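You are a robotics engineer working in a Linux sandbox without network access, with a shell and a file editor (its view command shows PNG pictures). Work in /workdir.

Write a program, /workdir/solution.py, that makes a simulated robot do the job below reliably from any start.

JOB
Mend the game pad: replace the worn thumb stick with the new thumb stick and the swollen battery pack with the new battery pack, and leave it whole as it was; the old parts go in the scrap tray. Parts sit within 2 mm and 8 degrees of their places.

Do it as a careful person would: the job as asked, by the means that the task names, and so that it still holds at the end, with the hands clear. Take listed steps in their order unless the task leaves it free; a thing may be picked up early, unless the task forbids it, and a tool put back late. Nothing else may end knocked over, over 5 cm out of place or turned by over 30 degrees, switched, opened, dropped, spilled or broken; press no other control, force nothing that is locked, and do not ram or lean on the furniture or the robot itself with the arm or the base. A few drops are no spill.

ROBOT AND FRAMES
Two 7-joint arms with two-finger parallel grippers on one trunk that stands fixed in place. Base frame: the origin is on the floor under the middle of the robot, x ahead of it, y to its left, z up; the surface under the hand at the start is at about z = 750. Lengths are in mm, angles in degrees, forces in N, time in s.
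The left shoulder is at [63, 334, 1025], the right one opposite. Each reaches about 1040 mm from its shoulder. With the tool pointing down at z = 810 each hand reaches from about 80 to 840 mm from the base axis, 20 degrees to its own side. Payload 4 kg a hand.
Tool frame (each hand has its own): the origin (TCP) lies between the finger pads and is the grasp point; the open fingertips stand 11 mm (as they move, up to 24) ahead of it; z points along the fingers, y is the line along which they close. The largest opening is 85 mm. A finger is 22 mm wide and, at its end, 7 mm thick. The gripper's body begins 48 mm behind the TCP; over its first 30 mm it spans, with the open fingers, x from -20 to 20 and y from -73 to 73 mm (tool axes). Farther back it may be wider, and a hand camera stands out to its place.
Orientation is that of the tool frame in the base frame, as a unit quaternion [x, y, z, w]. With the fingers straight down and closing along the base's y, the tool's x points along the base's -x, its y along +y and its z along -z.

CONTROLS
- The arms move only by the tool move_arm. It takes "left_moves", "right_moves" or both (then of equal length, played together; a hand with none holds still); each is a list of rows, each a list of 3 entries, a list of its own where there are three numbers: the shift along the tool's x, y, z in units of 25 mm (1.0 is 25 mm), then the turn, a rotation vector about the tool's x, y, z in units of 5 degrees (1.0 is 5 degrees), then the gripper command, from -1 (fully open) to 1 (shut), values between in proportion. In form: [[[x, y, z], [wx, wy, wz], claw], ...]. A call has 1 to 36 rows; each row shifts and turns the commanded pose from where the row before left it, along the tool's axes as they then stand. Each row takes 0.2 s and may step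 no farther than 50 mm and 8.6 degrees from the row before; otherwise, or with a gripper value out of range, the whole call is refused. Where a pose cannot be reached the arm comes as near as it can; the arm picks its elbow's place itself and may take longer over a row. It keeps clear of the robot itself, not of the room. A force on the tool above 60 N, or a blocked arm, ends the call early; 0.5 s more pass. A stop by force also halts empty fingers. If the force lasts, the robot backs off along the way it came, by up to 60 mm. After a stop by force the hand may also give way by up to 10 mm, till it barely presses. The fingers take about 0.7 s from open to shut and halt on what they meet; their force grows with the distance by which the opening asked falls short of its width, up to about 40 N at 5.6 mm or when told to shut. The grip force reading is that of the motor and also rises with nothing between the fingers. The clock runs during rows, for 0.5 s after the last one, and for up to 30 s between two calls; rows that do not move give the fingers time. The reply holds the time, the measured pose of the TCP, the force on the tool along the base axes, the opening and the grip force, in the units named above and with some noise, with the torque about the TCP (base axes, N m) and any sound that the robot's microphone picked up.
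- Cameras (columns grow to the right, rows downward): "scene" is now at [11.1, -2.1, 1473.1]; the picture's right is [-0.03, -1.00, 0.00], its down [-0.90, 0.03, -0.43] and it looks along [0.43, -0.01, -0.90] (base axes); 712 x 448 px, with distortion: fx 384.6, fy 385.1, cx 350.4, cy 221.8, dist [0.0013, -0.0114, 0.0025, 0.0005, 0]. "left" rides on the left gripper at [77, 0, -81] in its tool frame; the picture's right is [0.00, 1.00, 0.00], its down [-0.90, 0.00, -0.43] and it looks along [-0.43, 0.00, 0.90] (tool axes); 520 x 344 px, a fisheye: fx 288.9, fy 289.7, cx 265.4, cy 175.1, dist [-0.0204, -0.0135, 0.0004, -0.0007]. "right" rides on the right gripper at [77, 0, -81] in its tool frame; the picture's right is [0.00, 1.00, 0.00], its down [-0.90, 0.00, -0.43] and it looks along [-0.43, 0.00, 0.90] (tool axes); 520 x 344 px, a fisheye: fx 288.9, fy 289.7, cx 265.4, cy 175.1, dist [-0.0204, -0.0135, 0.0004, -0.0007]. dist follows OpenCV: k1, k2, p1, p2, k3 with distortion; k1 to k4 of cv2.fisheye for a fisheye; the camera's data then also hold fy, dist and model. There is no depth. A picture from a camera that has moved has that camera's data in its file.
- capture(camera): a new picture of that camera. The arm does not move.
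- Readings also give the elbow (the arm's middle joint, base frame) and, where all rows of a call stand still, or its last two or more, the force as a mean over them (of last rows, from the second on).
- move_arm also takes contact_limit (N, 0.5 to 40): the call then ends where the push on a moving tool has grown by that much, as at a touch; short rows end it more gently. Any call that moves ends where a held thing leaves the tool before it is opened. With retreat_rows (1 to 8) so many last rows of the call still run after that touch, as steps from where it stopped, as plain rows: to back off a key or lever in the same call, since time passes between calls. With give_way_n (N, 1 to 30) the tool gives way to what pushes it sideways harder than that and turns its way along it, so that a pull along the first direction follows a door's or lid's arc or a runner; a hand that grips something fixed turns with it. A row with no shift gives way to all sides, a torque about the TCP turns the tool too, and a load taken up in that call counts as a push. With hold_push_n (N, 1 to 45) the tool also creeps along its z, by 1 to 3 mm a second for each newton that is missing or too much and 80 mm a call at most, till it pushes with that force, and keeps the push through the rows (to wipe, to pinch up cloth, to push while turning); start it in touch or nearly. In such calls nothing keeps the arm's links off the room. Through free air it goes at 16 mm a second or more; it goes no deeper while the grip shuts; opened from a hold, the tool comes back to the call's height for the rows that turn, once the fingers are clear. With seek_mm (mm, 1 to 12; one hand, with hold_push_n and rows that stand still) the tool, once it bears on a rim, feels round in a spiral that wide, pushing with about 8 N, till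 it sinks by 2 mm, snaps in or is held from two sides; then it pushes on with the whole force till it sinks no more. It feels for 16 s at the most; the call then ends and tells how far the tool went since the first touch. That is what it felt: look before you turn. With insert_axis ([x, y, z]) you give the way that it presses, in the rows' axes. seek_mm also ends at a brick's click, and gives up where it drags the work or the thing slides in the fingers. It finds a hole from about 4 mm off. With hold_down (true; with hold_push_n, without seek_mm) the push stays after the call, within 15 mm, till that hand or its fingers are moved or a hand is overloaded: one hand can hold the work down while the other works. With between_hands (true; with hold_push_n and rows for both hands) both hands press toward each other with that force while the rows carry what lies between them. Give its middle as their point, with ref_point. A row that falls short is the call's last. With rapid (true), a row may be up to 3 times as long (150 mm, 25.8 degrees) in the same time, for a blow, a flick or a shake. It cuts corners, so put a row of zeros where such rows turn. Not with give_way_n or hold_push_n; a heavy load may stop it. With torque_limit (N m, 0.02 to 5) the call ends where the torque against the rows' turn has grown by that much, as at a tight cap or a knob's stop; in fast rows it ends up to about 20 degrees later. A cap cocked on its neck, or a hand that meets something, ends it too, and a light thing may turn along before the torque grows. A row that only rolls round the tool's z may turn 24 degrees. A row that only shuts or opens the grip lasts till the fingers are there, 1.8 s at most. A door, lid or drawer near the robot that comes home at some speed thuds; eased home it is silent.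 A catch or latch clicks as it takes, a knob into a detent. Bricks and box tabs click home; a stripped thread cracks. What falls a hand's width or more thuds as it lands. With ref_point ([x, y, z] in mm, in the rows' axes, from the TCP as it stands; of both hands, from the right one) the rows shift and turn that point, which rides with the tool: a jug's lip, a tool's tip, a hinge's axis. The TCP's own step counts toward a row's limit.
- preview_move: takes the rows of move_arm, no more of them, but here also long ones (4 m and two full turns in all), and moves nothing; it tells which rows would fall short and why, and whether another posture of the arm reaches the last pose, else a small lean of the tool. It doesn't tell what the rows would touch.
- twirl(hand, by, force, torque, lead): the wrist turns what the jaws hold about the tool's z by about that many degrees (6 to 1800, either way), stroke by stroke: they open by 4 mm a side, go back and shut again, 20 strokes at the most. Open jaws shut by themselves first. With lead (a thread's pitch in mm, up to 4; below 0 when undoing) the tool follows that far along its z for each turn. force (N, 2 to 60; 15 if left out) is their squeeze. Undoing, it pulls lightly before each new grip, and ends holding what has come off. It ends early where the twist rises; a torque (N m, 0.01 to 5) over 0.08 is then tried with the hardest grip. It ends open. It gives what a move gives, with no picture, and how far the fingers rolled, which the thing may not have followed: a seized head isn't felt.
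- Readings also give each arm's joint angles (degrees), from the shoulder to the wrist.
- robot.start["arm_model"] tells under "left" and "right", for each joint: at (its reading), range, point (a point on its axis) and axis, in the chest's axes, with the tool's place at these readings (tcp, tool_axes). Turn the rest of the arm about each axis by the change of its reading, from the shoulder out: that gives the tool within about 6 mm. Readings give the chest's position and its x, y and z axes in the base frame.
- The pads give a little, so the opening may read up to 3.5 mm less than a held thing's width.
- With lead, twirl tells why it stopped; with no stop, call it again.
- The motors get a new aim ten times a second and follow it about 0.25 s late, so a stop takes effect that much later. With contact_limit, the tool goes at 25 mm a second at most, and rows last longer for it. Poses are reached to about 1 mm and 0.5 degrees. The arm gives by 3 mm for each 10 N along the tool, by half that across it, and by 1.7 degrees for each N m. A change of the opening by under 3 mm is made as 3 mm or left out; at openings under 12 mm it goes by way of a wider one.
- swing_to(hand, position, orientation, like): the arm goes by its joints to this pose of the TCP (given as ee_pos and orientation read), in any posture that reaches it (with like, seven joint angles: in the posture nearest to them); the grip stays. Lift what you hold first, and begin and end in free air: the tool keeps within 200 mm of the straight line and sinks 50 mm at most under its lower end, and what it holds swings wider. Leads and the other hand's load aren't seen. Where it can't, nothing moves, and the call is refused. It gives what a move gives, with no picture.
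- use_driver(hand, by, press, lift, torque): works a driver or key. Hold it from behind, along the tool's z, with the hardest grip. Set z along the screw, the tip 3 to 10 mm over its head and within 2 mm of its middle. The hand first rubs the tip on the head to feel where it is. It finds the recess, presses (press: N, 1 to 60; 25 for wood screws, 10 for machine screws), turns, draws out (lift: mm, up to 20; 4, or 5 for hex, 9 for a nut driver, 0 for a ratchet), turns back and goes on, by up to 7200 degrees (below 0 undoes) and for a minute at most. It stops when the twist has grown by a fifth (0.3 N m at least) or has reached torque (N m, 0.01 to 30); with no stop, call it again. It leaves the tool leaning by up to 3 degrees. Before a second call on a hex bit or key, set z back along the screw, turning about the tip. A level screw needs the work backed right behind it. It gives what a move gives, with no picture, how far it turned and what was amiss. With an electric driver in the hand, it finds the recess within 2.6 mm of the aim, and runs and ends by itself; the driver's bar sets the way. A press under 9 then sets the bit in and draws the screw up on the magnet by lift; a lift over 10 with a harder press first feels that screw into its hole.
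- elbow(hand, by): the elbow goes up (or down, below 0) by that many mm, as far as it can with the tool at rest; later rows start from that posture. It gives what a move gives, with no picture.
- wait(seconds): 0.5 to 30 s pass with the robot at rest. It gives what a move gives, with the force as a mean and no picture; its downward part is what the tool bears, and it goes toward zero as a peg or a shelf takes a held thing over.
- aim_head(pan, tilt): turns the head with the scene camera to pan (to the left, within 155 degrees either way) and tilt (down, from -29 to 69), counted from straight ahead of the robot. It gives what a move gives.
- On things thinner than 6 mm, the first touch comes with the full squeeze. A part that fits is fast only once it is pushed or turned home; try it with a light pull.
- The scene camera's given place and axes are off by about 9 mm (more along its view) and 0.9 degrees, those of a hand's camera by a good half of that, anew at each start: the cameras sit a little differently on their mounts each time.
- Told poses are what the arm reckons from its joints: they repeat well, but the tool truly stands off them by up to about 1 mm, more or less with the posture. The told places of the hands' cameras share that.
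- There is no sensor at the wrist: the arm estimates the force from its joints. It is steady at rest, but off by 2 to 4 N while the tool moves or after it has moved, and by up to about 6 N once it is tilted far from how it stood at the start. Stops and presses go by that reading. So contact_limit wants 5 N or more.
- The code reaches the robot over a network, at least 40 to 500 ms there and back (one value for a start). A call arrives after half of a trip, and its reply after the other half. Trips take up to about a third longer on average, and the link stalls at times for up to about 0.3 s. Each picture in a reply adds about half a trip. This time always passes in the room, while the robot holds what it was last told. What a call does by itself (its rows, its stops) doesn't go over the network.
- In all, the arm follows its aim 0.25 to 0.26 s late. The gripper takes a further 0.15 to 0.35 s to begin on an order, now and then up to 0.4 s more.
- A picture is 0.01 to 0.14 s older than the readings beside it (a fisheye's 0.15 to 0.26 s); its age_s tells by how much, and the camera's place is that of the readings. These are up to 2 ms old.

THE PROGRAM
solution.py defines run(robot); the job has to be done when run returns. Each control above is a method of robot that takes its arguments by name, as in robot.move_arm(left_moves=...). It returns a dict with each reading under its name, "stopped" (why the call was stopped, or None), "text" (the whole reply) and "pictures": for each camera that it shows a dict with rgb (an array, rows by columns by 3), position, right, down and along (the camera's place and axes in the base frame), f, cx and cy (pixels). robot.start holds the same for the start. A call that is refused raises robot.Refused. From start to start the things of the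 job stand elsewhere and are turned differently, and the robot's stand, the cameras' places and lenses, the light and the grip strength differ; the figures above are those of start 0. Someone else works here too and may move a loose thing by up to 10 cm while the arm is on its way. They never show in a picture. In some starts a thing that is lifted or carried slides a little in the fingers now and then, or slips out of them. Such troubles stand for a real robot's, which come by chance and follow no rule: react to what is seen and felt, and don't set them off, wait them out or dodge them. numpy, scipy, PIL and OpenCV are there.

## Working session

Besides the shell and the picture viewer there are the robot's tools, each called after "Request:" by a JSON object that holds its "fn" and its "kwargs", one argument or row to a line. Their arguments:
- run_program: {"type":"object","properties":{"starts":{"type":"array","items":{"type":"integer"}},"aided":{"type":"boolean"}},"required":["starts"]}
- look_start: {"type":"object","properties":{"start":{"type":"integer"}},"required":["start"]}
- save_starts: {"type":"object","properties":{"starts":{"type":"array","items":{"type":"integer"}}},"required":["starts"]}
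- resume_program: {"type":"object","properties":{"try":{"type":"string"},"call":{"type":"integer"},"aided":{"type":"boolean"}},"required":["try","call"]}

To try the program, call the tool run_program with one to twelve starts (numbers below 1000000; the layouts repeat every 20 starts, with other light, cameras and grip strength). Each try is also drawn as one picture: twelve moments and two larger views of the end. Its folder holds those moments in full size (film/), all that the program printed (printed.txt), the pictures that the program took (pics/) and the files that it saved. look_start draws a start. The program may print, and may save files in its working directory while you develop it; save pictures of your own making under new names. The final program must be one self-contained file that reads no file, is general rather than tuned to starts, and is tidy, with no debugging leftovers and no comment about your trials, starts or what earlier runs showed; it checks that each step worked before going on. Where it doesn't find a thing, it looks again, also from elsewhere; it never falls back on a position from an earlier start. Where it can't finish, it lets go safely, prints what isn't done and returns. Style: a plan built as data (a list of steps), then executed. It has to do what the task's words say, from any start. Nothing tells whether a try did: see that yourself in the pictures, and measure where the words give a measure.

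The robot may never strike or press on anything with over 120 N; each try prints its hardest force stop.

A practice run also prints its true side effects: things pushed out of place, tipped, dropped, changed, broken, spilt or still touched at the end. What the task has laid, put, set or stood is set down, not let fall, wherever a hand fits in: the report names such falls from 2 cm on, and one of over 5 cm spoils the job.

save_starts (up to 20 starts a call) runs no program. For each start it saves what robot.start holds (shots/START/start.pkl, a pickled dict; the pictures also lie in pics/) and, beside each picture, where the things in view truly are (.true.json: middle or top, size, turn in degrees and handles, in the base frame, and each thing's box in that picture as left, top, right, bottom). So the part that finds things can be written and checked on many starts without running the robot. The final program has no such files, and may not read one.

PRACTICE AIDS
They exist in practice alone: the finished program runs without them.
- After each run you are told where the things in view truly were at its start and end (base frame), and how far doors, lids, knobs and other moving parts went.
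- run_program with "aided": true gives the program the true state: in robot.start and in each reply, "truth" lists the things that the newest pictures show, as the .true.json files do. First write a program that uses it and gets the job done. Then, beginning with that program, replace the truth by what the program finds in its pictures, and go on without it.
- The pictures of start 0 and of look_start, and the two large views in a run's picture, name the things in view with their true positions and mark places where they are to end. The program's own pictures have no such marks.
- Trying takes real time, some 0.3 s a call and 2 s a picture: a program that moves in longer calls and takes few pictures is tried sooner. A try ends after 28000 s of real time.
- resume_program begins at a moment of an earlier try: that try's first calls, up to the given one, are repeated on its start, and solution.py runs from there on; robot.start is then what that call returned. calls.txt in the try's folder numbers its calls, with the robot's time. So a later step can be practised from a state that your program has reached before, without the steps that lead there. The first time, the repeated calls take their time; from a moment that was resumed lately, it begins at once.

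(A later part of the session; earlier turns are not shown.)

```bash
cd /workdir && cat dev/p0_head.py dev/p1_geometry.py dev/p2_vision.py
```

```text
"""Mend the game pad: a new thumb stick and a new battery pack, the old ones to the scrap tray.

The right hand holds the body down by its ledge while the left pulls the face shell, the
battery clamp and the worn stick out of their push fits. The parts then go in from the
inside out. Things are found by fitting their outlines to the hand cameras' pictures.
"""
from dataclasses import dataclass

import cv2
import numpy as np
from numpy.linalg import inv, norm
from scipy.spatial.transform import Rotation

# ---------------------------------------------------------------- geometry


def wrap(angle, period=360.0):
    return (angle + period / 2) % period - period / 2


def frame(position=(0, 0, 0), turn=(0, 0, 0)):
    """A 4x4 pose from a position and a rotation vector in degrees."""
    pose = np.eye(4)
    pose[:3, :3] = cv2.Rodrigues(np.radians(np.asarray(turn, float)))[0]
    pose[:3, 3] = position
    return pose


def level(x=0.0, y=0.0, z=0.0, yaw=0.0):
    return frame((x, y, z), (0, 0, yaw))


def apply(pose, points):
    return np.asarray(points, float) @ pose[:3, :3].T + pose[:3, 3]


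def turn_of(pose):
    return Rotation.from_matrix(pose[:3, :3]).as_rotvec(degrees=True)


def yaw_of(pose):
    return float(np.degrees(np.arctan2(-pose[0, 1], pose[1, 1])))


def tilt_of(pose):
    return float(np.degrees(np.arccos(np.clip(pose[2, 2], -1, 1))))


def raised(pose, height):
    return level(z=height) @ pose


def flat(pose, height):
    return level(*pose[:2, 3], height, yaw_of(pose))


def no_lower(pose, height):
    return raised(pose, max(0.0, height - pose[2, 3]))


def angle_between(a, b):
    return float(norm(turn_of(inv(a) @ b)))


def distance(a, b):
    """The level distance between two poses."""
    return float(norm(a[:2, 3] - b[:2, 3]))


def block(length, width, bottom, top, corner=0.0, bevel=0.0, x=0.0, y=0.0):
    """The points of a convex block with round corners and a round top edge."""
    layers = [(0.0, bottom)] + [
        (bevel * (1 - np.cos(a)), top - bevel * (1 - np.sin(a)))
        for a in np.linspace(0, np.pi / 2, 4 if bevel else 1)]
    points = []
    for inset, z in layers:
        inner = max(corner, inset)
        for quarter, (sx, sy) in enumerate([(1, 1), (-1, 1), (-1, -1), (1, -1)]):
            for a in (quarter + np.linspace(0, 1, 7 if corner else 1)) * np.pi / 2:
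                points.append([x + sx * (length / 2 - inner) + (inner - inset) * np.cos(a),
                               y + sy * (width / 2 - inner) + (inner - inset) * np.sin(a), z])
    return np.unique(np.round(points, 4), axis=0)


def disc(diameter, bottom, top, **shape):
    return block(diameter, diameter, bottom, top, corner=diameter / 2, **shape)


# ---------------------------------------------------------------- seeing

HUES = {"teal": (171, 17), "green": (142, 20), "blue": (216, 22), "red": (0, 20), "gold": (48, 26)}
CAMERA = frame((76.9, 0, -81.6), (0, -25.5, 0)) @ level(yaw=90)    # a hand's camera, in its tool frame

# How far a fit may shift a model along its axes and turn it about them.
LYING = (10, 10, 0, 0, 0, 15)
ANYHOW = (10, 10, 8, 2, 2, 15)


def tip_reach(opening):
    """How far the fingertips stand ahead of the TCP at this opening."""
    return float(np.sqrt(57.15 ** 2 - (opening / 2 - 5) ** 2) - 32.7)


def finger_solids(opening):
    tip, gap = tip_reach(opening), opening / 2
    cuts = [(11.5, gap, gap + 8, tip), (11.5, gap, gap + 16, tip - 37),
            (15, gap, gap + 30, tip - 37), (21, 5, 78, -60)]
    return [np.array([[sx * x, side * y, z] for x, near, far, z in pair
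                      for sx in (-1, 1) for y in (near, far)])
            for side in (-1, 1) for pair in (cuts[:2], cuts[2:])]


def sample(image, pixels):
    pixels = np.clip(pixels, -9, 9999).astype(np.float32)
    return cv2.remap(image, pixels[..., 0], pixels[..., 1], cv2.INTER_LINEAR,
                     borderMode=cv2.BORDER_REPLICATE)


def hull_of(points):
    """The outline of a convex solid given in camera axes: its corners' numbers and rays."""
    rays = points[:, :2] / np.maximum(points[:, 2:], 1.0)
    order = cv2.convexHull(rays.astype(np.float32) * 1000, returnPoints=False).ravel()
    return order, rays[order]


def within(hull, points, margin=0.008):
    rays = points[:, :2] / np.maximum(points[:, 2:], 1.0)
    sides = np.roll(hull, -1, axis=0) - hull
    outward = np.c_[sides[:, 1], -sides[:, 0]] / (norm(sides, axis=1, keepdims=True) + 1e-12)
    return (rays @ outward.T - (hull * outward).sum(1)).max(1) < margin


class View:
    """A picture with its camera, white-balanced on the bench top; a hand's has the jaws' opening."""

    def __init__(self, picture, mount, opening=None):
        self.picture, self.opening = picture, opening
        self.told = frame(picture["position"])
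        self.told[:3, :3] = np.array([picture[k] for k in ("right", "down", "along")]).T
        self.pose = self.told if mount is None else self.told @ mount
        self.freedom = ANYHOW if mount is None else LYING
        self.tool = None if opening is None else self.told @ inv(CAMERA)
        rgb = np.asarray(picture["rgb"], np.float32)
        some = rgb[::4, ::4].reshape(-1, 3)
        pale = some[some.min(1) >= np.percentile(some.min(1), 60)]
        tinted = pale[pale.max(1) <= max(250, np.percentile(pale.max(1), 10))]
        self.rgb = rgb / (np.median(tinted, axis=0) + 1)
        self.maps = {}

    def colour(self, name):
        """How well each pixel fits the named colour, from 0 to about 1."""
        if name not in self.maps:
            smooth = cv2.GaussianBlur(self.rgb, (0, 0), 0.7)
            high, low = smooth.max(2), smooth.min(2)
            vivid = np.clip(((high - low) / (high + 0.1) - 0.08) / 0.32, 0, 1)
            if name in HUES:
                middle, spread = HUES[name]
                hue = cv2.cvtColor(smooth, cv2.COLOR_RGB2HSV)[..., 0]
                fit = vivid * np.exp(-(wrap(hue - middle) / spread) ** 4)
            else:
                fit = {"dark": 1 - high, "dim": 1.2 - low, "light": low, "vivid": vivid}[name]
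            self.maps[name] = fit.astype(np.float32)
        return self.maps[name]

    def pixels(self, points):
        """Where points given in camera axes lie in the picture."""
        lens, k = self.picture, self.picture["dist"]
        x, y, z = np.moveaxis(points, -1, 0)
        if lens["model"] == "fisheye":
            radius = np.hypot(x, y) + 1e-9
            angle = np.minimum(np.arctan2(radius, z), 1.4)
            gain = angle * np.polyval([k[3], k[2], k[1], k[0], 1], angle ** 2) / radius
        else:
            z = np.maximum(z, 1.0)
            gain = np.polyval([k[4], k[1], k[0], 1], np.minimum((x * x + y * y) / z ** 2, 2)) / z
        return np.stack([lens["f"] * gain * x + lens["cx"], lens["fy"] * gain * y + lens["cy"]], -1)

    def shows(self, points, border=4):
        """Which points (camera axes) lie in the picture and clear of the camera's own fingers."""
        pixels = self.pixels(points)
        size = np.array(self.rgb.shape[1::-1])
        seen = ((pixels > border) & (pixels < size - 1 - border)).all(1)
        seen &= points[:, 2] > 0.52 * norm(points, axis=1)
        if self.tool is not None:
            for finger in finger_solids(self.opening):
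                seen &= ~within(hull_of(apply(inv(self.pose) @ self.tool, finger))[1], points)
        return seen

    def look_up(self, image, points):
        """The image's values at a grid of base-frame points, and which of them are in view."""
        local = apply(inv(self.pose), points)
        seen = self.shows(local.reshape(-1, 3), 1).reshape(points.shape[:-1])
        return sample(image, self.pixels(local)), seen


@dataclass
class Solid:
    """A convex piece of a model. It hides the outlines of pieces of its own or a lower layer."""
    points: np.ndarray
    colour: str = ""
    layer: int = 0
    facing: tuple = None


def outline(view, solids, local, spacing=2.5):
    """Points and tangents along the visible outline of each solid; local: model to camera."""
    eye = inv(local)[:3, 3]
    solids = [s for s in solids if s.facing is None
              or np.dot(s.facing, eye - s.points[0]) > 0.3 * norm(eye - s.points[0])]
    hulls = [hull_of(apply(local, s.points)) for s in solids]
    for solid, (order, _) in zip(solids, hulls):
        if not solid.colour:
            continue
        ring = solid.points[np.r_[order, order[0]]]
        run = np.r_[0, np.cumsum(norm(np.diff(view.pixels(apply(local, ring)), axis=0), axis=1))]
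        at = np.arange(0.5, run[-1], max(spacing, run[-1] / 160))
        points = np.stack([np.interp(at, run, axis) for axis in ring.T], 1)
        tangents = np.diff(ring, axis=0)[np.searchsorted(run, at) - 1]
        seen = view.shows(apply(local, points))
        for other, (_, hull) in zip(solids, hulls):
            if other is not solid and other.layer >= solid.layer:
                seen &= ~within(hull, apply(local, points), 0.008 * (other.layer > solid.layer))
        if seen.any():
            yield solid, points[seen], tangents[seen] / norm(tangents[seen], axis=1, keepdims=True)


def find_edges(view, solids, local, reach):
    """Seek the picture's edge within reach (pixels) across each outline point.

    Returns the model points, the edges' pixels and normals, and whether each edge is clear.
    """
    found = [(np.zeros((0, 3)), np.zeros((0, 2)), np.zeros((0, 2)), np.zeros(0, bool))]
    wide, near = np.arange(-reach - 1, reach + 1.1, 0.5), np.arange(-2.5, 2.6, 0.5)
    for solid, points, tangents in outline(view, solids, local):
        pixels = view.pixels(apply(local, points))
        along = view.pixels(apply(local, points + 0.1 * tangents)) - pixels
        normals = np.c_[along[:, 1], -along[:, 0]] / (norm(along, axis=1, keepdims=True) + 1e-9)
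        each = np.arange(len(points))
        across = pixels[:, None] + wide[:, None] * normals[:, None]
        if solid.colour == "any":
            profile = sample(view.rgb, across)
            drop = np.tanh(3 * norm(profile[:, :-4] - profile[:, 4:], axis=2)) / 4
        else:
            profile = sample(view.colour(solid.colour), across)
            drop = profile[:, :-4] - profile[:, 4:]
        best = np.argmax(drop * (1 - 0.5 * (wide[2:-2] / reach) ** 2), axis=1)
        pixels = pixels + wide[best + 2, None] * normals
        rgb = sample(view.rgb, pixels[:, None] + near[:, None] * normals[:, None])
        shade = (rgb * (rgb[:, 2] - rgb[:, -3])[:, None]).sum(2)
        slope = shade[:, :-2] - shade[:, 2:]
        slope = np.maximum(slope - 0.5 * slope.max(1, keepdims=True), 0) + 1e-9
        pixels = pixels + (slope @ near[1:-1] / slope.sum(1))[:, None] * normals
        found.append((points, pixels, normals, drop[each, best] > 0.045))
    return [np.concatenate(column) for column in zip(*found)]


def misses(view, edges, local):
    points, pixels, normals, _ = edges
    return ((view.pixels(apply(local, points)) - pixels) * normals).sum(1)


def solve(errors, clear, guess, spread, scale, rounds=3):
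    """Robust Gauss-Newton; each unknown is expected within its spread of zero."""
    guess, spread = np.array(guess, float), np.asarray(spread, float)
    free = np.flatnonzero(spread)
    for _ in range(rounds):
        error = errors(guess)
        slopes = np.stack([(errors(guess + 0.01 * np.eye(len(guess))[i]) - error) / 0.01
                           for i in free], 1)
        weight = clear / (1 + (error / scale) ** 2) ** 2
        prior = 1 / spread[free] ** 2
        guess[free] -= np.linalg.solve(slopes.T * weight @ slopes + np.diag(prior),
                                       slopes.T @ (weight * error) + prior * guess[free])
    return guess


@dataclass
class Match:
    """A model fitted to a view; score is the share of its outline that lies on an edge."""
    pose: np.ndarray
    score: float
    view: View
    edges: list


def fit(view, solids, guess, spread=LYING, reaches=(10, 6, 3, 2)):
    """Fit a model's pose; spread gives its freedom along and about its own axes."""
    start, change = inv(view.pose) @ guess, np.zeros(6)

    def local(values):
        return start @ frame(values[:3], values[3:])

    for reach in reaches:
        edges = find_edges(view, solids, local(change), reach)
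        change = solve(lambda v: misses(view, edges, local(v)), edges[3], change, spread, 0.6 * reach)
    edges = find_edges(view, solids, local(change), 3)
    hits = edges[3] & (np.abs(misses(view, edges, local(change))) < 1.2)
    return Match(view.pose @ local(change), hits.sum() / max(len(hits), 20), view, edges)


def grid(pose, length, width, step):
    """Base-frame points over a rectangle in the pose's xy plane."""
    x, y = np.meshgrid(np.arange(-length / 2, length / 2 + 0.1, step),
                       np.arange(-width / 2, width / 2 + 0.1, step))
    return apply(pose, np.stack([x, y, 0 * x], -1))


def mean_over(view, image, pose, length, width):
    """The image's mean over the visible part of a rectangle in the pose's xy plane."""
    values, seen = view.look_up(image, grid(pose, length, width, 1.0))
    return values[seen].sum(0) / max(seen.sum(), 1)


def ground_grid(view, height):
    """A level grid over what the camera sees at about its own resolution, and its step."""
    above = view.pose[2, 3] - height
    middle = view.pose[:3, 3] + 0.8 * above * view.pose[:3, 2]
    side = min(2.6 * above, 1100)
    return grid(level(*middle[:2], height), side, side, side / 440), side / 440


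def blobs(view, colour, height, area):
    """Level poses of the patches of a colour that have about this area; x is their long way."""
    points, step = ground_grid(view, height)
    values, seen = view.look_up(view.colour(colour), points)
    mask = (seen & (values > (0.4 if colour in HUES else 0.55))).astype(np.uint8)
    for contour in cv2.findContours(mask, cv2.RETR_LIST, cv2.CHAIN_APPROX_SIMPLE)[0]:
        middle, sides, angle = cv2.minAreaRect(contour)
        if 0.35 * area < (sides[0] + 1) * (sides[1] + 1) * step ** 2 < 3 * area:
            x, y = points[0, 0, :2] + step * np.array(middle)
            yield level(x, y, height, angle + 90 * (sides[1] > sides[0]))


def rectangles(view, height, length, width, count=6):
    """Level poses at which a rectangle of this size has an edge along each of its sides."""
    points, step = ground_grid(view, height)
    rgb, seen = view.look_up(view.rgb, points)
    size = len(rgb)
    best, best_yaw = np.zeros(seen.shape, np.float32), np.zeros(seen.shape)
    for yaw in range(0, 180, 10):
        turn = cv2.getRotationMatrix2D((size / 2, size / 2), yaw, 1)
        image = cv2.GaussianBlur(cv2.warpAffine(rgb, turn, (size, size)), (0, 0), 0.8)
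        sides = []
        for axis, across, along in ((1, length, width), (0, width, length)):
            edge = np.tanh(8 * norm(np.roll(image, 1, axis) - np.roll(image, -1, axis), axis=2))
            box = (1, int(along / step) | 1) if axis else (int(along / step) | 1, 1)
            sides += [np.roll(cv2.blur(edge, box), way * round(across / step / 2), axis)
                      for way in (-1, 1)]
        busy = np.tanh(8 * norm(cv2.morphologyEx(image, cv2.MORPH_GRADIENT, np.ones((3, 3))), axis=2))
        inside = cv2.blur(busy, (int(0.5 * length / step) | 1, int(0.5 * width / step) | 1))
        score = np.mean(sides, 0) + np.min(sides, 0) - inside
        score = seen * cv2.warpAffine(score, turn, (size, size), flags=cv2.WARP_INVERSE_MAP)
        best_yaw[score > best] = yaw
        best = np.maximum(best, score)
    for _ in range(count):
        row, column = np.unravel_index(best.argmax(), best.shape)
        yield level(*points[row, column], best_yaw[row, column])
        cv2.circle(best, (int(column), int(row)), int(10 / step), 0, -1)


def bare_bench(view, points):
    """Which of a grid's points show plain, pale bench top."""
    rgb, seen = view.look_up(cv2.GaussianBlur(view.rgb, (0, 0), 1.0), points)
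    high, low = rgb.max(2), rgb.min(2)
    relief = cv2.morphologyEx(rgb.mean(2), cv2.MORPH_GRADIENT, np.ones((3, 3)))
    return seen & (low > 0.55) & (high - low < 0.14 * high) & (relief < 0.07)
```

```bash
cd /workdir && cat dev/p3_things.py dev/p4_hands.py
```

```text
# ---------------------------------------------------------------- the things

BENCH_HEIGHT = 750.0    # nominal; measured when a hand's camera is calibrated
BOARD = 13.0            # height of the circuit board and of the ledges over the body's foot
LEDGE_X = 82.0          # where the holding fingertip bears on the body
TRAY_FLOOR = 4.0
TIP_HEIGHT = 4.0        # fingertips over a gripped part's foot, clear of the sockets' walls


@dataclass(eq=False)
class Thing:
    """A thing's frame has its origin in the middle of its foot; the fingers close along its y."""
    name: str
    size: tuple
    colour: str
    solids: list
    symmetry: float = 180.0     # the turn after which its outline is the same
    seat_x: float = 0.0         # its place along the body
    push: float = 0.0           # the force that drives it home; 0 if it lies loose
    face: tuple = ()            # (colour, least, most): what the middle of its top looks like

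    @property
    def seat(self):
        return level(self.seat_x, 0, BOARD)

    @property
    def seat_symmetry(self):
        """Only the sticks may go in turned; the rest goes in the way round that it was."""
        return 90 if self.symmetry == 90 else 360


def stick_solids(colour, cap, contacts):
    solids = [Solid(block(21.8, 21.8, 0, 10.4), colour), Solid(disc(6, 11, 21)),
              Solid(disc(cap, 20, 26.7, bevel=1), colour)]
    for side in (level(yaw=yaw) for yaw in range(0, 360, 90)):
        solids.append(Solid(apply(side, block(0, 10.3, 2.2, 9.2, x=11.1)), contacts, 1, side[:3, 0]))
    return solids


def socket_solids(x, length, width):
    return [Solid(wall, "dark", 1) for way in (-0.5, 0.5) for wall in (
        block(1.4, width + 1.4, BOARD, 15.3, x=x + way * length),
        block(length + 1.4, 1.4, BOARD, 15.3, x=x, y=way * width))]


BUTTONS = [(58, 0), (47, 11), (47, -11), (36, 0)]
BODY = Thing("game pad body", (176, 58, 18), "green", [
    Solid(np.r_[block(176, 58, 6, BOARD, 20, 2.2), block(176, 58, -6, 0, 20, 2.7) * [1, 1, -1]], "dark"),
    Solid(block(132, 54, BOARD, 15.7), "dark"),
    *[Solid(disc(7.4, 13.2, 13.2, x=x, y=y), "gold", 1) for x, y in BUTTONS[:3]],
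    *socket_solids(-41, 24.3, 24.3), *socket_solids(12, 46.3, 30.3)], symmetry=360)
SHELL = Thing("face shell", (136, 58, 17), "teal", [
    Solid(block(136, 58, 0, 15.5, 3.2, 1.9), "teal"),
    *[Solid(disc(8.8, 15.5, 17, bevel=0.8, x=x, y=y), "light", 1) for x, y in BUTTONS],
    *[Solid(block(10, 4, 15.4, 15.5, x=x, y=-13), "dark", 1) for x in (-8, 8)]],
    symmetry=360, push=30)
CLAMP = Thing("battery clamp", (14, 35.6, 11), "any", [Solid(block(13.8, 35.4, 10.9, 10.9), "any")],
              seat_x=12, push=30, face=(("light", 0.3, 2), ("vivid", 0, 0.25)))
WORN_STICK = Thing("worn thumb stick", (22, 22, 27), "dim", stick_solids("any", 16, ""),
                   symmetry=90, seat_x=-41, push=30, face=(("light", 0.5, 2),))
NEW_STICK = Thing("new thumb stick", (22, 22, 27), "dark", stick_solids("dark", 16, "light"),
                  symmetry=90, seat_x=-41, push=30, face=(("dark", 0.45, 2), ("vivid", 0, 0.4)))
SWOLLEN_PACK = Thing("swollen battery pack", (44, 28, 9), "any",
                     [Solid(block(44, 28, 1, 9.2, 3, 2.5), "any")], seat_x=12,
                     face=(("light", 0.4, 2),))
NEW_PACK = Thing("new battery pack", (44, 28, 9), "blue",
                 [Solid(block(43.7, 27.8, 0, 9.1, 1, 0.8), "blue")], seat_x=12)
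TRAY = Thing("scrap tray", (125, 100, 28), "red",
             [Solid(np.r_[block(125, 100, 25, 28, 10, 1.5), block(119, 94, 0, 0, 10)], "red")])


def placed(thing, pose, layer, outlined=True):
    """A thing's solids as part of a larger model."""
    return [Solid(apply(pose, s.points), s.colour if outlined else "", s.layer + layer,
                  None if s.facing is None else pose[:3, :3] @ s.facing) for s in thing.solids]


def pad_solids(seated):
    """The model of the pad with these parts in it."""
    if SHELL in seated:
        cap = Solid(disc(17, 30, 40, x=NEW_STICK.seat_x), layer=4)
        return BODY.solids[:1] + placed(SHELL, SHELL.seat, 2) + [cap]
    return BODY.solids + [s for part in seated for s in placed(part, part.seat, 2, False)]


def read_label(view, pose):
    """The pack's pose, turned so that its label reads along x; the upper line is the longer."""
    ink = [sum(mean_over(view, view.colour("light"), pose @ level(x, y, 9), 7, 5) for x in (-13, 13))
           for y in (5.5, -5.5)]
    return pose if ink[0] >= ink[1] else pose @ level(yaw=180)


def looks_like(view, thing, pose):
    length, width, tall = thing.size
    return all(least <= mean_over(view, view.colour(colour), pose @ level(z=tall), length / 2, width / 2) <= most
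               for colour, least, most in thing.face)


def sits_at(view, part, seat):
    """Whether a part shows in its seat. The black stick has no outline in its black socket."""
    if part is NEW_STICK:
        return looks_like(view, part, seat)
    match = fit(view, part.solids, seat, LYING, (6, 3, 2))
    return match.score > 0.55 and distance(match.pose, seat) < 1.6 and angle_between(match.pose, seat) < 4


def detect(view, thing, height, solids=None, colour=None, hints=()):
    """All fair matches of a thing that stands at this height in the view, the best first."""
    length, width, tall = thing.size
    colour = colour or thing.colour
    if colour == "any":
        guesses = rectangles(view, height + tall, length, width)
    else:
        guesses = blobs(view, colour, height + tall / 2, min(length, 136) * width)
    turns = {90: (0, 30, 60), 180: (0,), 360: (0, 180)}[thing.symmetry]
    matches = []
    for guess in (*hints, *guesses):
        guess = flat(guess, height)
        scale = np.clip(150 / norm(guess[:3, 3] - view.pose[:3, 3]), 0.25, 1)
        reaches = [max(2, round(scale * reach)) for reach in (14, 10, 6, 3, 2)]
        matches.append(max((fit(view, solids or thing.solids, guess @ level(yaw=turn), view.freedom, reaches)
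                            for turn in turns), key=lambda match: match.score))
    fair = [m for m in matches if m.score > 0.5 and looks_like(view, thing, m.pose)]
    return sorted(fair, key=lambda match: -match.score)


# ---------------------------------------------------------------- the arms

DOWN = frame(turn=(0, 180, 0))
UPPER_ARM, FOREARM, WRIST_TO_TCP = 420.8, 314.4, 309.5
WRIST_REACH = (253, 722)
TRAVEL_HEIGHT = 170     # of an empty hand's TCP over the bench
HOVER_HEIGHT = 85       # the same, for short ways between the things of the job
WIDE_OPEN = 85
TOUCH = 7               # N


class Trouble(Exception):
    """A step did not work out."""


class Moved(Trouble):
    def __init__(self, thing):
        super().__init__(f"the {thing.name} is not where it was")
        self.thing = thing


@dataclass
class Grip:
    """A way to take a part: across this width, turned about its upright, leaning about the jaws' line."""
    width: float
    turn: float = 0.0
    lean: float = 0.0
    lift: float = 0.0

    @property
    def tool(self):
        """The tool's pose in the part's frame."""
        return (level(z=TIP_HEIGHT + self.lift, yaw=self.turn) @ frame(turn=(0, self.lean, 0))
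                @ level(z=tip_reach(self.width)) @ DOWN)


class Link:
    """The robot, its latest readings and the sounds heard since they were last cleared."""

    def __init__(self, robot):
        self.robot, self.readings, self.sounds = robot, robot.start, ""

    def call(self, control, **arguments):
        try:
            reply = getattr(self.robot, control)(**arguments)
        except self.robot.Refused as refusal:
            raise Trouble(f"{control} was refused: {refusal}") from refusal
        self.readings = {**self.readings, **reply}
        self.sounds += "".join(line for line in reply["text"].splitlines() if line.startswith("heard"))
        return reply


class Hand:
    """One arm with its gripper and camera. aim follows the pose that the robot was told."""

    def __init__(self, link, side):
        self.link, self.side = link, side
        self.sign = 1 if side == "left" else -1
        start = link.robot.start
        self.shoulder = np.add(start["chest position"], start["arm_model"][side]["point"][1])
        self.offset, self.looks = np.zeros(3), 0
        self.check_offset(start["pictures"][side])
        self.aim, self.aim_checks, self.jaws = self.pose, 3, WIDE_OPEN
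        self.mount = None
        self.load, self.grip, self.held = None, None, None

    def read(self, name):
        return np.array(self.link.readings[f"{self.side}_{name}"], float)

    @property
    def pose(self):
        turn = Rotation.from_quat(self.read("orientation")).as_rotvec(degrees=True)
        return frame(self.read("ee_pos") + self.offset, turn)

    @property
    def opening(self):
        return float(self.read("gripper_width"))

    def wrist(self, pose):
        return apply(pose, (0, 0, -WRIST_TO_TCP)) - self.shoulder

    def reaches(self, pose, margin=0):
        return WRIST_REACH[0] + margin < norm(self.wrist(pose)) < WRIST_REACH[1] - margin

    def reaches_from_above(self, pose):
        return self.reaches(pose) and self.reaches(no_lower(pose, BENCH_HEIGHT + TRAVEL_HEIGHT))

    def twist(self, pose, least=-152):
        """The last joint's angle if the elbow is upright; with the elbow out it may pass 180."""
        x, y, _ = self.wrist(pose)
        return (self.sign * (np.degrees(np.arctan2(y, x)) - yaw_of(pose)) + 180 - least) % 360 + least

    def yaw_for(self, point, twist):
        """The tool's yaw that gives this twist over a point."""
        x, y, _ = point - self.shoulder
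        return np.degrees(np.arctan2(y, x)) + 180 - self.sign * twist

    def turn_to(self, goal):
        """The turn about the upright to a goal's yaw, the way round that the last joint allows."""
        twist = self.twist(self.aim, self.read("joint angles")[6] - 150)
        turn = wrap(yaw_of(goal) - yaw_of(self.aim))
        ends_at = self.twist(goal, twist - self.sign * turn - 180)
        return turn if -165 < ends_at < max(165, twist + 8) else turn + 360 * self.sign * np.sign(ends_at)

    def joints(self, pose, swivel):
        """The joint angles for a pose with the elbow swung outward by so many degrees."""
        wrist = self.wrist(pose)
        span = norm(wrist)
        line = wrist / span
        along = np.clip((UPPER_ARM ** 2 - FOREARM ** 2 + span ** 2) / (2 * span * UPPER_ARM), -1, 1)
        up = np.array([0, 0, 1.0]) - line[2] * line
        up = apply(frame(turn=-self.sign * swivel * line), up / norm(up))
        upper = along * line + np.sqrt(1 - along ** 2) * up
        angles, turned = [], Rotation.identity()
        for limb in (upper, wrist - UPPER_ARM * upper):
            x, y, z = turned.inv().apply(limb)
            angles += [np.arctan2(y, x), np.arctan2(np.hypot(x, y), z)]
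            turned = turned * Rotation.from_euler("ZY", angles[-2:])
        angles += list((turned.inv() * Rotation.from_matrix(pose[:3, :3] * [-1, -1, 1])).as_euler("ZYZ"))
        if abs(angles[2]) > np.pi / 2 and swivel == 0:
            angles[:3] = angles[0] + np.pi, -angles[1], angles[2] + np.pi
        return wrap(np.degrees(angles)) * [-self.sign, 1, self.sign, 1, self.sign, 1, self.sign]

    def posture(self, pose):
        return self.joints(pose, 0 if self.twist(pose) < 140 else 10 + (self.twist(pose) - 140) / 3)

    def move(self, *path, step=30.0, settle=0, **options):
        """Go straight from pose to pose, step mm a row. Returns why it stopped, if it did."""
        rows, poses, claw = [], [self.aim], float(np.clip(1 - 2 * self.jaws / WIDE_OPEN, -1, 1))
        for goal in path:
            shift, turn = goal[:3, 3] - poses[-1][:3, 3], turn_of(inv(poses[-1]) @ goal)
            count = max(1, int(np.ceil(max(norm(shift) / step, norm(turn) / 8))))
            for _ in range(count):
                local = poses[-1][:3, :3].T @ shift / count
                rows.append([(local / 25).tolist(), (turn / count / 5).tolist(), claw])
                poses.append(poses[-1] @ frame(local, turn / count))
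        rows += [[[0, 0, 0], [0, 0, 0], claw]] * settle
        for first in range(0, len(rows), 36):
            reply = self.link.call("move_arm", **{f"{self.side}_moves": rows[first:first + 36]}, **options)
            self.aim = poses[min(first + 36, len(poses) - 1)].copy()
            if reply["stopped"] or "hold_push_n" in options:
                self.aim[2, 3], self.aim_checks = self.pose[2, 3], 0
                if distance(self.aim, self.pose) > 1.5 or angle_between(self.aim, self.pose) > 1.5:
                    self.aim = self.pose
                return reply["stopped"]
            if "out of reach" in reply["text"]:
                self.aim, self.aim_checks = self.pose, 0
                raise Trouble(f"the {self.side} arm fell short of its aim")
        if settle and path:
            self.check_aim()
        return None

    def check_aim(self):
        """At rest in free air the measured pose scatters about the one told; average it in."""
        self.aim_checks = min(self.aim_checks + 1, 4)
        error = inv(self.aim) @ self.pose
        share = 1 if norm(error[:3, 3]) > 2.5 else 1 / self.aim_checks
        self.aim = self.aim @ frame(share * error[:3, 3], share * turn_of(error))

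    def check_offset(self, picture):
        """The TCP's reading stands off the camera's by a small constant; average it in."""
        self.looks += 1
        self.offset += (picture["position"] - (self.pose @ CAMERA)[:3, 3]) / self.looks

    def glide(self, *path, step=30.0):
        """A move that is not meant to touch anything."""
        stopped = self.move(*path, step=step, settle=2)
        if stopped:
            raise Trouble(f"the {self.side} hand was stopped: {stopped}")

    def lower(self, goal, beyond=0.0, slack=2.0, step=5.0):
        """Go gently to the first touch, or so far beyond the goal; returns the height over the goal.

        A touch more than slack over the goal is tried a second time.
        """
        for _ in range(2):
            self.move(raised(goal, -beyond), step=step, contact_limit=TOUCH)
            height = self.pose[2, 3] - goal[2, 3]
            if height < slack or (self.load and self.opening < 3):
                break
        return height

    def rise(self, height, step=30.0):
        """Go straight up to this height of the TCP, also out of a push."""
        for _ in range(3):
            if self.pose[2, 3] > height - 8:
                return
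            self.move(raised(self.aim, height - self.pose[2, 3]), step=step, settle=2)

    def travel(self, goal):
        """Take the empty hand to a pose in free air, over whatever lies between."""
        last_joint = self.read("joint angles")[6] + wrap(self.twist(goal) - self.twist(self.aim))
        if distance(self.aim, goal) > 280 or angle_between(self.aim, goal) > 40 or abs(last_joint) > 168:
            self.rise(BENCH_HEIGHT + TRAVEL_HEIGHT)
            above = no_lower(goal, BENCH_HEIGHT + TRAVEL_HEIGHT)
            self.link.call("swing_to", hand=self.side, position=above[:3, 3].tolist(),
                           orientation=Rotation.from_matrix(above[:3, :3]).as_quat().tolist(),
                           like=self.posture(above).tolist())
            self.aim, self.aim_checks = self.pose, 0
        clear = BENCH_HEIGHT + HOVER_HEIGHT
        self.glide(no_lower(self.aim, clear), no_lower(goal, clear), goal)

    def rest(self):
        place = level(self.shoulder[0] + 250, self.shoulder[1] + 170 * self.sign, BENCH_HEIGHT + 260,
                      -90 * self.sign) @ DOWN
        if distance(self.pose, place) > 20:
            self.travel(place)

    def set_jaws(self, opening):
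        """Open or shut at rest; a width merely assigned to jaws is reached during the next move."""
        self.jaws = opening
        self.move(settle=3)

    def press(self, force, *path, **options):
        """Push straight down with this force, on the spot or along a path."""
        axis = (self.aim[:3, :3].T @ [0, 0, -1]).tolist()
        self.move(*path, settle=8, hold_push_n=force, insert_axis=axis, **options)

    def wiggle(self):
        """Rub the load round in a small spiral under a light push, so that it finds its seat."""
        self.press(8, *[self.aim @ level(radius * np.cos(angle), radius * np.sin(angle), 0, 1.5 * np.sin(1.5 * angle))
                        for radius, angle in zip(np.linspace(1, 2.6, 16), np.linspace(0, 4 * np.pi, 16))], self.aim)

    def holds(self):
        return abs(self.opening - self.grip.width + 1) < 3

    def check_load(self):
        if not self.holds():
            raise Trouble(f"the {self.load.name} is not rightly in the fingers")

    def load_has_slid(self, view):
        """Whether the load shows elsewhere in the picture than where it was gripped."""
        before = view.tool @ self.held
        match = fit(view, self.load.solids, before, (4, 0.5, 0, 0, 0, 1), (8, 4, 2))
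        return match.score < 0.45 or distance(before, match.pose) > 1.5

    def look(self):
        picture = self.link.call("capture", camera=self.side)["pictures"][self.side]
        self.check_offset(picture)
        return View(picture, self.mount, self.opening)

    def viewpoint(self, point, yaw, away, tilt=0):
        """The tool pose whose camera looks at a point from so far away."""
        return (level(*point[:3], yaw) @ DOWN @ frame(turn=(0, tilt, 0))
                @ frame(-away * CAMERA[:3, 2] - CAMERA[:3, 3]))
```

```bash
cd /workdir && cat dev/p5_job.py
```

```text
# ---------------------------------------------------------------- the job

MAP_STEP = 2.5
CARRY_HEIGHTS = (33, 48)    # of a carried part's foot over the bench
JAW_ROOM = 12               # how much wider than a part the jaws are as they go round it
TRIES = 6


def gap_to(thing, pose, points):
    """How far points lie, seen from above, from a thing's footprint."""
    local = np.abs(apply(inv(flat(pose, 0)), points)[..., :2]) - np.array(thing.size[:2]) / 2
    return norm(np.maximum(local, 0), axis=-1)


class Job:
    def __init__(self, robot):
        self.link = Link(robot)
        self.hand, self.holder = Hand(self.link, "left"), Hand(self.link, "right")
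        self.bench = BENCH_HEIGHT
        self.poses = {}
        self.seated = [SHELL, CLAMP, WORN_STICK, SWOLLEN_PACK]
        self.scrapped = []
        self.body_held = False
        self.head_offset = np.zeros(3)
        self.map_points, self.map_bare = None, None

    # ------------------------------------------------------------ finding things

    def spot(self, view, thing):
        """Find a thing on the bench in this view and note its pose; tells whether it shows."""
        known = self.poses.get(thing)
        hints = [] if known is None else [known]
        if thing is BODY:
            colour = "teal" if SHELL in self.seated else "green"
            matches = detect(view, BODY, self.bench, pad_solids(self.seated), colour, hints)
        else:
            matches = detect(view, thing, self.bench, hints=hints)
        if thing not in (BODY, TRAY):
            matches = [m for m in matches if self.top_near(thing, m.pose[:3, 3], 3) <= self.bench]
        matches = [m for m in matches if 120 < m.pose[0, 3] < 700 and abs(m.pose[1, 3]) < 520
                   and m.score > (0.5 if view.tool is None else 0.62)]
        if not matches:
            return False
        pose = max(matches, key=lambda m: m.score - sum(distance(m.pose, hint) for hint in hints) / 500).pose
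        if thing is NEW_PACK:
            pose = read_label(view, pose)
        elif hints:
            change = yaw_of(pose) - yaw_of(known)
            pose = pose @ level(yaw=wrap(change, thing.symmetry) - change)
        self.poses[thing] = flat(pose, self.bench)
        return True

    def overview(self):
        """The bench from the head, with both arms out of the way."""
        self.holder.rest()
        self.hand.rest()
        self.link.call("aim_head", pan=5, tilt=63)
        picture = self.link.call("capture", camera="scene")["pictures"]["scene"]
        return View({**picture, "position": picture["position"] + self.head_offset}, np.eye(4))

    def look_down(self, point, away):
        """A view of a point from above, or None if the hand does not get there."""
        hand = self.hand
        for tilt in (20, 0, 35):
            for turn in sorted(range(-180, 180, 30), key=abs):
                place = hand.viewpoint(point, yaw_of(hand.aim) + turn, away, tilt)
                if hand.reaches_from_above(place) and abs(hand.twist(place)) < 135:
                    hand.jaws = WIDE_OPEN
                    hand.travel(place)
                    return hand.look()
        return None

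    def search(self, thing):
        """Look for a thing round its last place, then from the head, then all over the bench."""
        self.free_body()
        known = [self.poses[thing][:3, 3]] if thing in self.poses else []
        sweep = [(x, y, self.bench) for x in (320, 480) for y in (280, 50, -180)]
        for point in known + [None] + sweep:
            view = self.overview() if point is None else self.look_down(point, 270)
            if view and self.spot(view, thing):
                return
        raise Trouble(f"the {thing.name} is not to be seen")

    def calibrate(self):
        """Find how the hand's camera sits, from views of the pad from four sides."""
        hand, solids, matches = self.hand, pad_solids(self.seated), []
        for twist, tilt in ((-125, 22), (-45, 0), (45, 22), (125, 0)):
            middle = raised(self.poses[BODY], 20)[:3, 3]
            places = [hand.viewpoint(middle, hand.yaw_for(middle, twist), 205, t) for t in (tilt, 22 - tilt, -12)]
            hand.travel(max(places, key=hand.reaches_from_above))
            view = hand.look()
            if not self.spot(view, BODY):
                raise Moved(BODY)
            matches.append(fit(view, solids, self.poses[BODY], ANYHOW, (14, 10, 6, 3, 2, 2)))
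        clear = np.concatenate([m.edges[3] for m in matches])

        def errors(values):
            mount, pad = frame(values[:3], values[3:6]), self.poses[BODY] @ level(*values[6:])
            return np.concatenate([misses(m.view, m.edges, inv(m.view.told @ mount) @ pad) for m in matches])

        values = np.zeros(10)
        for scale in (50, 5, 1.5):
            values = solve(errors, clear, values, [5, 5, 5, 1, 1, 1, 20, 20, 0.3, 5], scale)
        if np.percentile(np.abs(errors(values))[clear], 85) > 1.6:
            raise Trouble("the views of the pad disagree")
        hand.mount = frame(values[:3], values[3:6])
        self.poses[BODY] = self.poses[BODY] @ level(*values[6:])
        self.bench = self.poses[BODY][2, 3]

    def survey(self):
        """Find the things and the bare parts of the bench, and calibrate the hand's camera."""
        self.head_offset = np.zeros(3)
        view = self.overview()
        missing = [t for t in (BODY, TRAY, NEW_STICK, NEW_PACK) if not self.spot(view, t)]
        if BODY in missing:
            self.search(BODY)
        first_seen = self.poses[BODY]
        self.calibrate()
        self.head_offset = (self.poses[BODY] - first_seen)[:3, 3] * [1, 1, 0]
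        if norm(self.head_offset) > 42:
            raise Trouble("the pad has moved since the overview")
        self.map_points = grid(level(400, 50, self.bench), 560, 1000, MAP_STEP)
        self.map_bare = bare_bench(view, self.map_points - self.head_offset)
        for thing in {TRAY, NEW_STICK, NEW_PACK} - set(missing):
            self.poses[thing] = frame(self.head_offset) @ self.poses[thing]
        for thing in missing:
            self.search(thing)

    def track_pad(self, view):
        """Refit the pad in a view by the hand; tells whether it is there."""
        hand = self.hand
        for _ in range(2):
            solids = pad_solids(self.seated)
            if hand.load:
                solids = solids + placed(hand.load, inv(self.poses[BODY]) @ view.tool @ hand.held, 9, False)
            match = fit(view, solids, self.poses[BODY])
            if len(match.edges[0]) < 80:
                match = fit(view, solids, self.poses[BODY], (3, 3, 0, 0, 0, 0), (6, 3, 2))
            if match.score > 0.68:
                self.poses[BODY] = match.pose
                return True
            if not self.spot(view, BODY):
                break
        return False

    def view_pad(self, turn):
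        """Go to where the hand's camera has the whole pad before it, and measure the pad."""
        for _ in range(4):
            pad = self.poses[BODY]
            self.hand.jaws = WIDE_OPEN
            self.hand.travel(pad @ level(yaw=turn) @ level(-5, 0, 115) @ DOWN)
            if not self.track_pad(self.hand.look()):
                self.search(BODY)
            elif distance(pad, self.poses[BODY]) < 15 and angle_between(pad, self.poses[BODY]) < 10:
                return
        raise Trouble("the pad cannot be measured")

    def tray_floor(self, view):
        """Points over the tray's floor, and which of them show a part lying there."""
        points = grid(raised(self.poses[TRAY], TRAY_FLOOR + 5), 108, 82, 1)
        red, seen = view.look_up(view.colour("red"), points)
        return points, seen & (red < 0.3)

    # ------------------------------------------------------------ room on the bench

    def top_near(self, part, points, margin):
        """For each point, the top of the highest thing but this part within a margin of it."""
        poses = {**self.poses, **{p: self.poses[BODY] @ p.seat for p in self.seated if BODY in self.poses}}
        tops = [np.where(gap_to(thing, pose, points) <= margin, pose[2, 3] + thing.size[2], self.bench)
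                for thing, pose in poses.items() if thing is not part and thing not in self.scrapped]
        return np.max(tops, axis=0, initial=self.bench)

    def free_place(self):
        """The nearest pose on bare bench for the part in the hand, with room for the fingers."""
        hand, points = self.hand, self.map_points
        part, now = hand.load, hand.aim @ hand.held
        bare = cv2.medianBlur(self.map_bare.astype(np.uint8), 5) > 0
        bare &= self.top_near(part, points, 18) <= self.bench
        bare &= points[..., 0] < max(pose[0, 3] for pose in self.poses.values()) + 45
        room = cv2.distanceTransform(np.pad(bare, 1).astype(np.uint8), cv2.DIST_L2, 5)[1:-1, 1:-1] * MAP_STEP
        length, width, _ = part.size
        shape = np.r_[grid(level(), length, width, 7).reshape(-1, 3),
                      grid(inv(hand.held), 24, hand.grip.width + 40, 8).reshape(-1, 3)]
        middles = points[::3, ::3][room[::3, ::3] > min(length, width) / 2]
        options = []
        for turn in range(-90, 91, 15):
            cells = (middles[:, None] + apply(level(yaw=yaw_of(now) + turn), shape) - points[0, 0]) / MAP_STEP
            margins = sample(room, cells[..., :2]).min(1)
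            costs = (norm(middles[:, :2] - now[:2, 3], axis=1) + 0.8 * abs(turn)
                     - 12 * np.minimum(margins, 18))
            options += [(costs[i], i, turn) for i in np.flatnonzero(margins > 2)]
        for _, index, turn in sorted(options):
            place = level(*middles[index], yaw_of(now) + turn)
            tool = place @ inv(hand.held)
            if (hand.reaches(tool) and hand.reaches(place @ Grip(width).tool, 20) and abs(hand.turn_to(tool)) < 100
                    and not (self.body_held and distance(place, self.poses[BODY] @ level(130)) < 170)):
                return place
        raise Trouble(f"there is no room for the {part.name} on the bench")

    def carry(self, place):
        """Carry the load to above a place: low, but with room for it to slide in the fingers."""
        hand = self.hand
        part, start, turn = hand.load, hand.aim @ hand.held, hand.turn_to(place @ inv(hand.held))
        shape = grid(level(), max(part.size[0], 24), part.size[1] + 16, 4)
        path = []
        for share in np.linspace(0, 1, int(max(distance(start, place) / 15, abs(turn) / 7.5)) + 2):
            pose = level(*(1 - share) * start[:3, 3] + share * place[:3, 3], yaw_of(place) + (share - 1) * turn)
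            top = self.top_near(part, apply(pose, shape), 26).max() - self.bench
            path.append(flat(pose, self.bench + max(np.clip(top + 17, *CARRY_HEIGHTS), top + 6)))
        hand.glide(*[pose @ inv(hand.held) for pose in (no_lower(start, path[0][2, 3]), *path)], step=18)
        hand.check_load()

    # ------------------------------------------------------------ holding the body

    def hold_body(self):
        """Press the pad down by its ledge with the shut right hand, leaning out of the way."""
        holder, pad = self.holder, self.poses[BODY]
        for pitch in (0, 12, 22, 32):
            corner = (11 * np.sign(pitch), 7, tip_reach(0))
            touch = (pad @ level(LEDGE_X, 5 * np.sign(pitch), BOARD, -90) @ DOWN @ frame(turn=(25, 0, 0))
                     @ frame(turn=(0, -pitch, 0)) @ inv(frame(corner)))
            if holder.reaches(touch):
                break
        else:
            raise Trouble("the right hand does not reach the pad's ledge")
        holder.jaws = 0
        holder.travel(raised(touch, 35))
        self.body_held = True
        if (not self.track_pad(self.hand.look())
                or distance(pad @ level(LEDGE_X), self.poses[BODY] @ level(LEDGE_X)) > 2):
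            raise Trouble("the pad has moved")
        if abs(holder.lower(touch, beyond=6)) > 3.5:
            raise Trouble("the right hand missed the pad's ledge")
        holder.press(30, hold_down=True)

    def free_body(self):
        if self.body_held:
            self.body_held = False
            self.holder.rise(self.bench + TRAVEL_HEIGHT + 15, step=20)
        self.holder.rest()

    # ------------------------------------------------------------ taking parts

    def seize(self, part, pose, grip):
        """Go down round a part and grip it."""
        hand, tool = self.hand, pose @ grip.tool
        near = tool @ level(z=-part.size[2] - 8)
        hand.jaws = grip.width + JAW_ROOM
        hand.glide(no_lower(near, hand.aim[2, 3]), near, step=12)
        if hand.lower(tool) > 3:
            raise Trouble(f"the fingers met something beside the {part.name}")
        hand.set_jaws(0)
        hand.load, hand.grip, hand.held = part, grip, inv(hand.pose) @ pose
        hand.check_load()

    def take_out(self, part):
        """Draw a part out of the pad. Against a push fit the right hand holds the body down."""
        hand = self.hand
        turn = 0 if part.push else self.easy_turn()
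        self.view_pad(turn)
        if part.push and not self.body_held:
            self.hold_body()
        seat = self.poses[BODY] @ part.seat
        self.link.sounds = ""
        self.seize(part, seat, Grip(part.size[1], turn))
        gripped = hand.aim
        hand.move(raised(gripped, 16), step=2, settle=2)
        if part.push and "pop" not in self.link.sounds and not self.came_free():
            hand.lower(gripped)
            raise Trouble(f"the {part.name} did not come free")
        self.seated.remove(part)
        self.poses[part] = seat
        hand.check_load()

    def came_free(self):
        """Whether the load hangs level and easy in the fingers while the pad stays on the bench."""
        hand, view = self.hand, self.hand.look()
        return (hand.holds() and abs(hand.read("force")[2]) < TOUCH
                and not hand.load_has_slid(view) and self.track_pad(view))

    def easy_turn(self):
        """The tool's turn on the pad, along it or against it, that suits the hand's last joint."""
        return min((0, 180), key=lambda turn: abs(self.hand.twist(self.poses[BODY] @ Grip(0, turn).tool)))

    def choose_grip(self, part):
        """The best way to take a loose part: with room for the fingers, and handy for its seat."""
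        hand, pose, options = self.hand, self.poses[part], []
        for turn in (0, 90, 180, 270):
            width = part.size[1 - turn // 90 % 2]
            unhandy = abs(wrap(turn - self.easy_turn(), part.seat_symmetry))
            for lean in (0, 10, -10, 22, -22):
                tool = pose @ Grip(width, turn, lean).tool
                if width + JAW_ROOM < WIDE_OPEN and hand.reaches_from_above(tool):
                    tips = np.array([grid(tool @ level(0, side * (width / 2 + 8), tip_reach(width)), 22, 14, 2)
                                     for side in (-1, 1)])
                    lift = max(0, (self.top_near(part, tips, 0.5) + 0.7 - tips[..., 2]).max())
                    cost = (400 * lift + 100 * abs(lean) + 700 * (unhandy == 90) + 300 * (unhandy == 180)
                            + abs(hand.twist(tool) - 40))
                    options.append((cost, Grip(width, turn, lean, min(lift, 0.3 * part.size[2]))))
        if not options:
            raise Trouble(f"the {part.name} is out of reach")
        return min(options, key=lambda option: option[0])[1]

    def pick_up(self, part):
        """Take a loose part, after a last look from just above it."""
        hand = self.hand
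        for _ in range(5):
            grip, expected = self.choose_grip(part), self.poses[part]
            hand.jaws = min(grip.width + 40, WIDE_OPEN)
            hand.travel(expected @ grip.tool @ level(z=-55))
            if not self.spot(hand.look(), part):
                self.search(part)
            elif distance(expected, self.poses[part]) < 15 and angle_between(expected, self.poses[part]) < 12:
                break
        else:
            raise Trouble(f"the {part.name} could not be measured")
        self.seize(part, self.poses[part], grip)
        view = hand.look()
        hand.held = inv(view.tool) @ fit(view, part.solids, self.poses[part], LYING, (5, 3, 2)).pose
        hand.glide(raised(hand.aim, 15), step=5)
        hand.check_load()

    # ------------------------------------------------------------ leaving parts

    def release(self):
        hand = self.hand
        self.poses[hand.load] = flat(hand.pose @ hand.held, self.bench)
        hand.load = None
        hand.set_jaws(max(hand.grip.width, hand.opening) + JAW_ROOM)
        hand.rise(self.bench + HOVER_HEIGHT + 10, step=12)

    def set_down(self, place):
        """Carry the load to a place, lower it till it stands and let go."""
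        self.carry(place)
        if self.hand.lower(place @ inv(self.hand.held), beyond=8, slack=4) > 18:
            raise Trouble(f"something is in the way of the {self.hand.load.name}")
        self.release()

    def put_away(self):
        """Set the load down on bare bench and see it lying there."""
        part = self.hand.load
        self.set_down(self.free_place())
        if not self.spot(self.hand.look(), part):
            self.search(part)

    def line_up(self):
        """Bring the load to just over its seat; returns the tool's pose with the part home."""
        hand, part = self.hand, self.hand.load
        handy = Grip(0, self.easy_turn()).tool
        home = min((part.seat @ level(yaw=turn) @ inv(hand.held) for turn in range(0, 360, part.seat_symmetry)),
                   key=lambda tool: angle_between(tool, handy))
        for _ in range(3):
            pad = self.poses[BODY]
            self.carry(pad @ home @ level(-45) @ hand.held)
            if not self.track_pad(hand.look()):
                raise Moved(BODY)
            if distance(pad, self.poses[BODY]) < 15:
                break
        pad = self.poses[BODY]
        self.carry(pad @ home @ hand.held)
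        if hand.lower(raised(pad @ home, 10)) > 2:
            raise Trouble(f"the {part.name} met something over its seat")
        view = hand.look()
        if hand.load_has_slid(view):
            raise Trouble(f"the {part.name} has slid in the fingers")
        if not self.track_pad(view) or distance(pad @ home, self.poses[BODY] @ home) > 4:
            raise Moved(BODY)
        return self.poses[BODY] @ home

    def drive_home(self, home):
        """Ease the load into its seat; a push fit is pressed till it snaps."""
        hand, part = self.hand, self.hand.load
        self.link.sounds = ""
        hand.move(raised(home, 8), step=2)
        if hand.lower(home, beyond=3, slack=4, step=2) > 7:
            raise Trouble(f"the {part.name} did not enter its seat")
        hand.check_load()
        if part.push:
            hand.press(part.push)
            if "snap" not in self.link.sounds:
                hand.wiggle()
                hand.press(part.push + 6)
            is_home = "snap" in self.link.sounds
        else:
            hand.wiggle()
            is_home = hand.pose[2, 3] - home[2, 3] < 2.3
        if not is_home:
            raise Trouble(f"the {part.name} did not go home")

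    # ------------------------------------------------------------ the steps

    def set_aside(self, part):
        if part in self.seated:
            self.take_out(part)
            self.put_away()
        else:
            self.search(part)

    def scrap(self, part):
        hand = self.hand
        if part in self.seated:
            self.take_out(part)
        else:
            self.pick_up(part)
        self.free_body()
        middle = self.poses[TRAY][:3, 3]
        yaw = hand.yaw_for(middle, np.clip(hand.read("joint angles")[6], -130, 130))
        self.carry(level(*middle, yaw) @ level(20) @ DOWN @ hand.held)
        if not self.spot(hand.look(), TRAY):
            raise Moved(TRAY)
        spot = apply(self.poses[TRAY], (23 if self.scrapped else -26, 0, TRAY_FLOOR))
        self.set_down(level(*spot, yaw_of(hand.aim @ hand.held)))
        points, covered = self.tray_floor(hand.look())
        if covered[norm(points - spot, axis=-1) < 14].mean() < 0.4:
            raise Trouble(f"the {part.name} is not to be seen in the tray")
        self.scrapped.append(part)

    def install(self, part):
        hand = self.hand
        self.pick_up(part)
        if hand.grip.lean or hand.grip.width != part.size[1]:
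            self.put_away()
            self.pick_up(part)
        self.drive_home(self.line_up())
        self.release()
        self.seated.append(part)
        view = hand.look()
        if not (self.track_pad(view) and sits_at(view, part, self.poses[BODY] @ part.seat)):
            self.seated.remove(part)
            raise Trouble(f"the {part.name} does not sit in its place")

    def finish(self):
        self.hand.rest()

    # ------------------------------------------------------------ when a step fails

    def let_go(self):
        """Set down what the hand holds, and take both hands off the work."""
        hand = self.hand
        if hand.load and hand.load not in self.seated and hand.opening > 3:
            hand.grip = Grip(hand.opening)
            hand.rise(self.bench + CARRY_HEIGHTS[1] + hand.held[2, 3], step=8)
            self.free_body()
            self.put_away()
        elif hand.load:
            self.release()
        hand.rise(self.bench + HOVER_HEIGHT, step=12)
        self.free_body()

    def carry_out(self, step):
        """Try a step till it works; tells whether it did."""
        lost = None
        for _ in range(TRIES):
            try:
                if lost is not None:
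                    self.let_go()
                    for thing in lost:
                        self.search(thing)
                step.action(self, *step.parts)
                return True
            except Trouble as trouble:
                print(f"{step.words}: {trouble}")
                if "not to be seen" in str(trouble):
                    break
                lost = [trouble.thing] if isinstance(trouble, Moved) else []
        return False


@dataclass
class Step:
    words: str
    action: object
    parts: tuple = ()


PLAN = [
    Step("find the things", Job.survey),
    Step("take the face shell off", Job.set_aside, (SHELL,)),
    Step("take the battery clamp off", Job.set_aside, (CLAMP,)),
    Step("scrap the worn thumb stick", Job.scrap, (WORN_STICK,)),
    Step("fit the new thumb stick", Job.install, (NEW_STICK,)),
    Step("scrap the swollen battery pack", Job.scrap, (SWOLLEN_PACK,)),
    Step("fit the new battery pack", Job.install, (NEW_PACK,)),
    Step("put the battery clamp back", Job.install, (CLAMP,)),
    Step("put the face shell back", Job.install, (SHELL,)),
    Step("take the hands clear", Job.finish),
]


def run(robot):
    job = Job(robot)
    for number, step in enumerate(PLAN):
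        if not job.carry_out(step):
            job.let_go()
            print("Not done:", "; ".join(left.words for left in PLAN[number:]))
            return
    print("The game pad is mended.")
```

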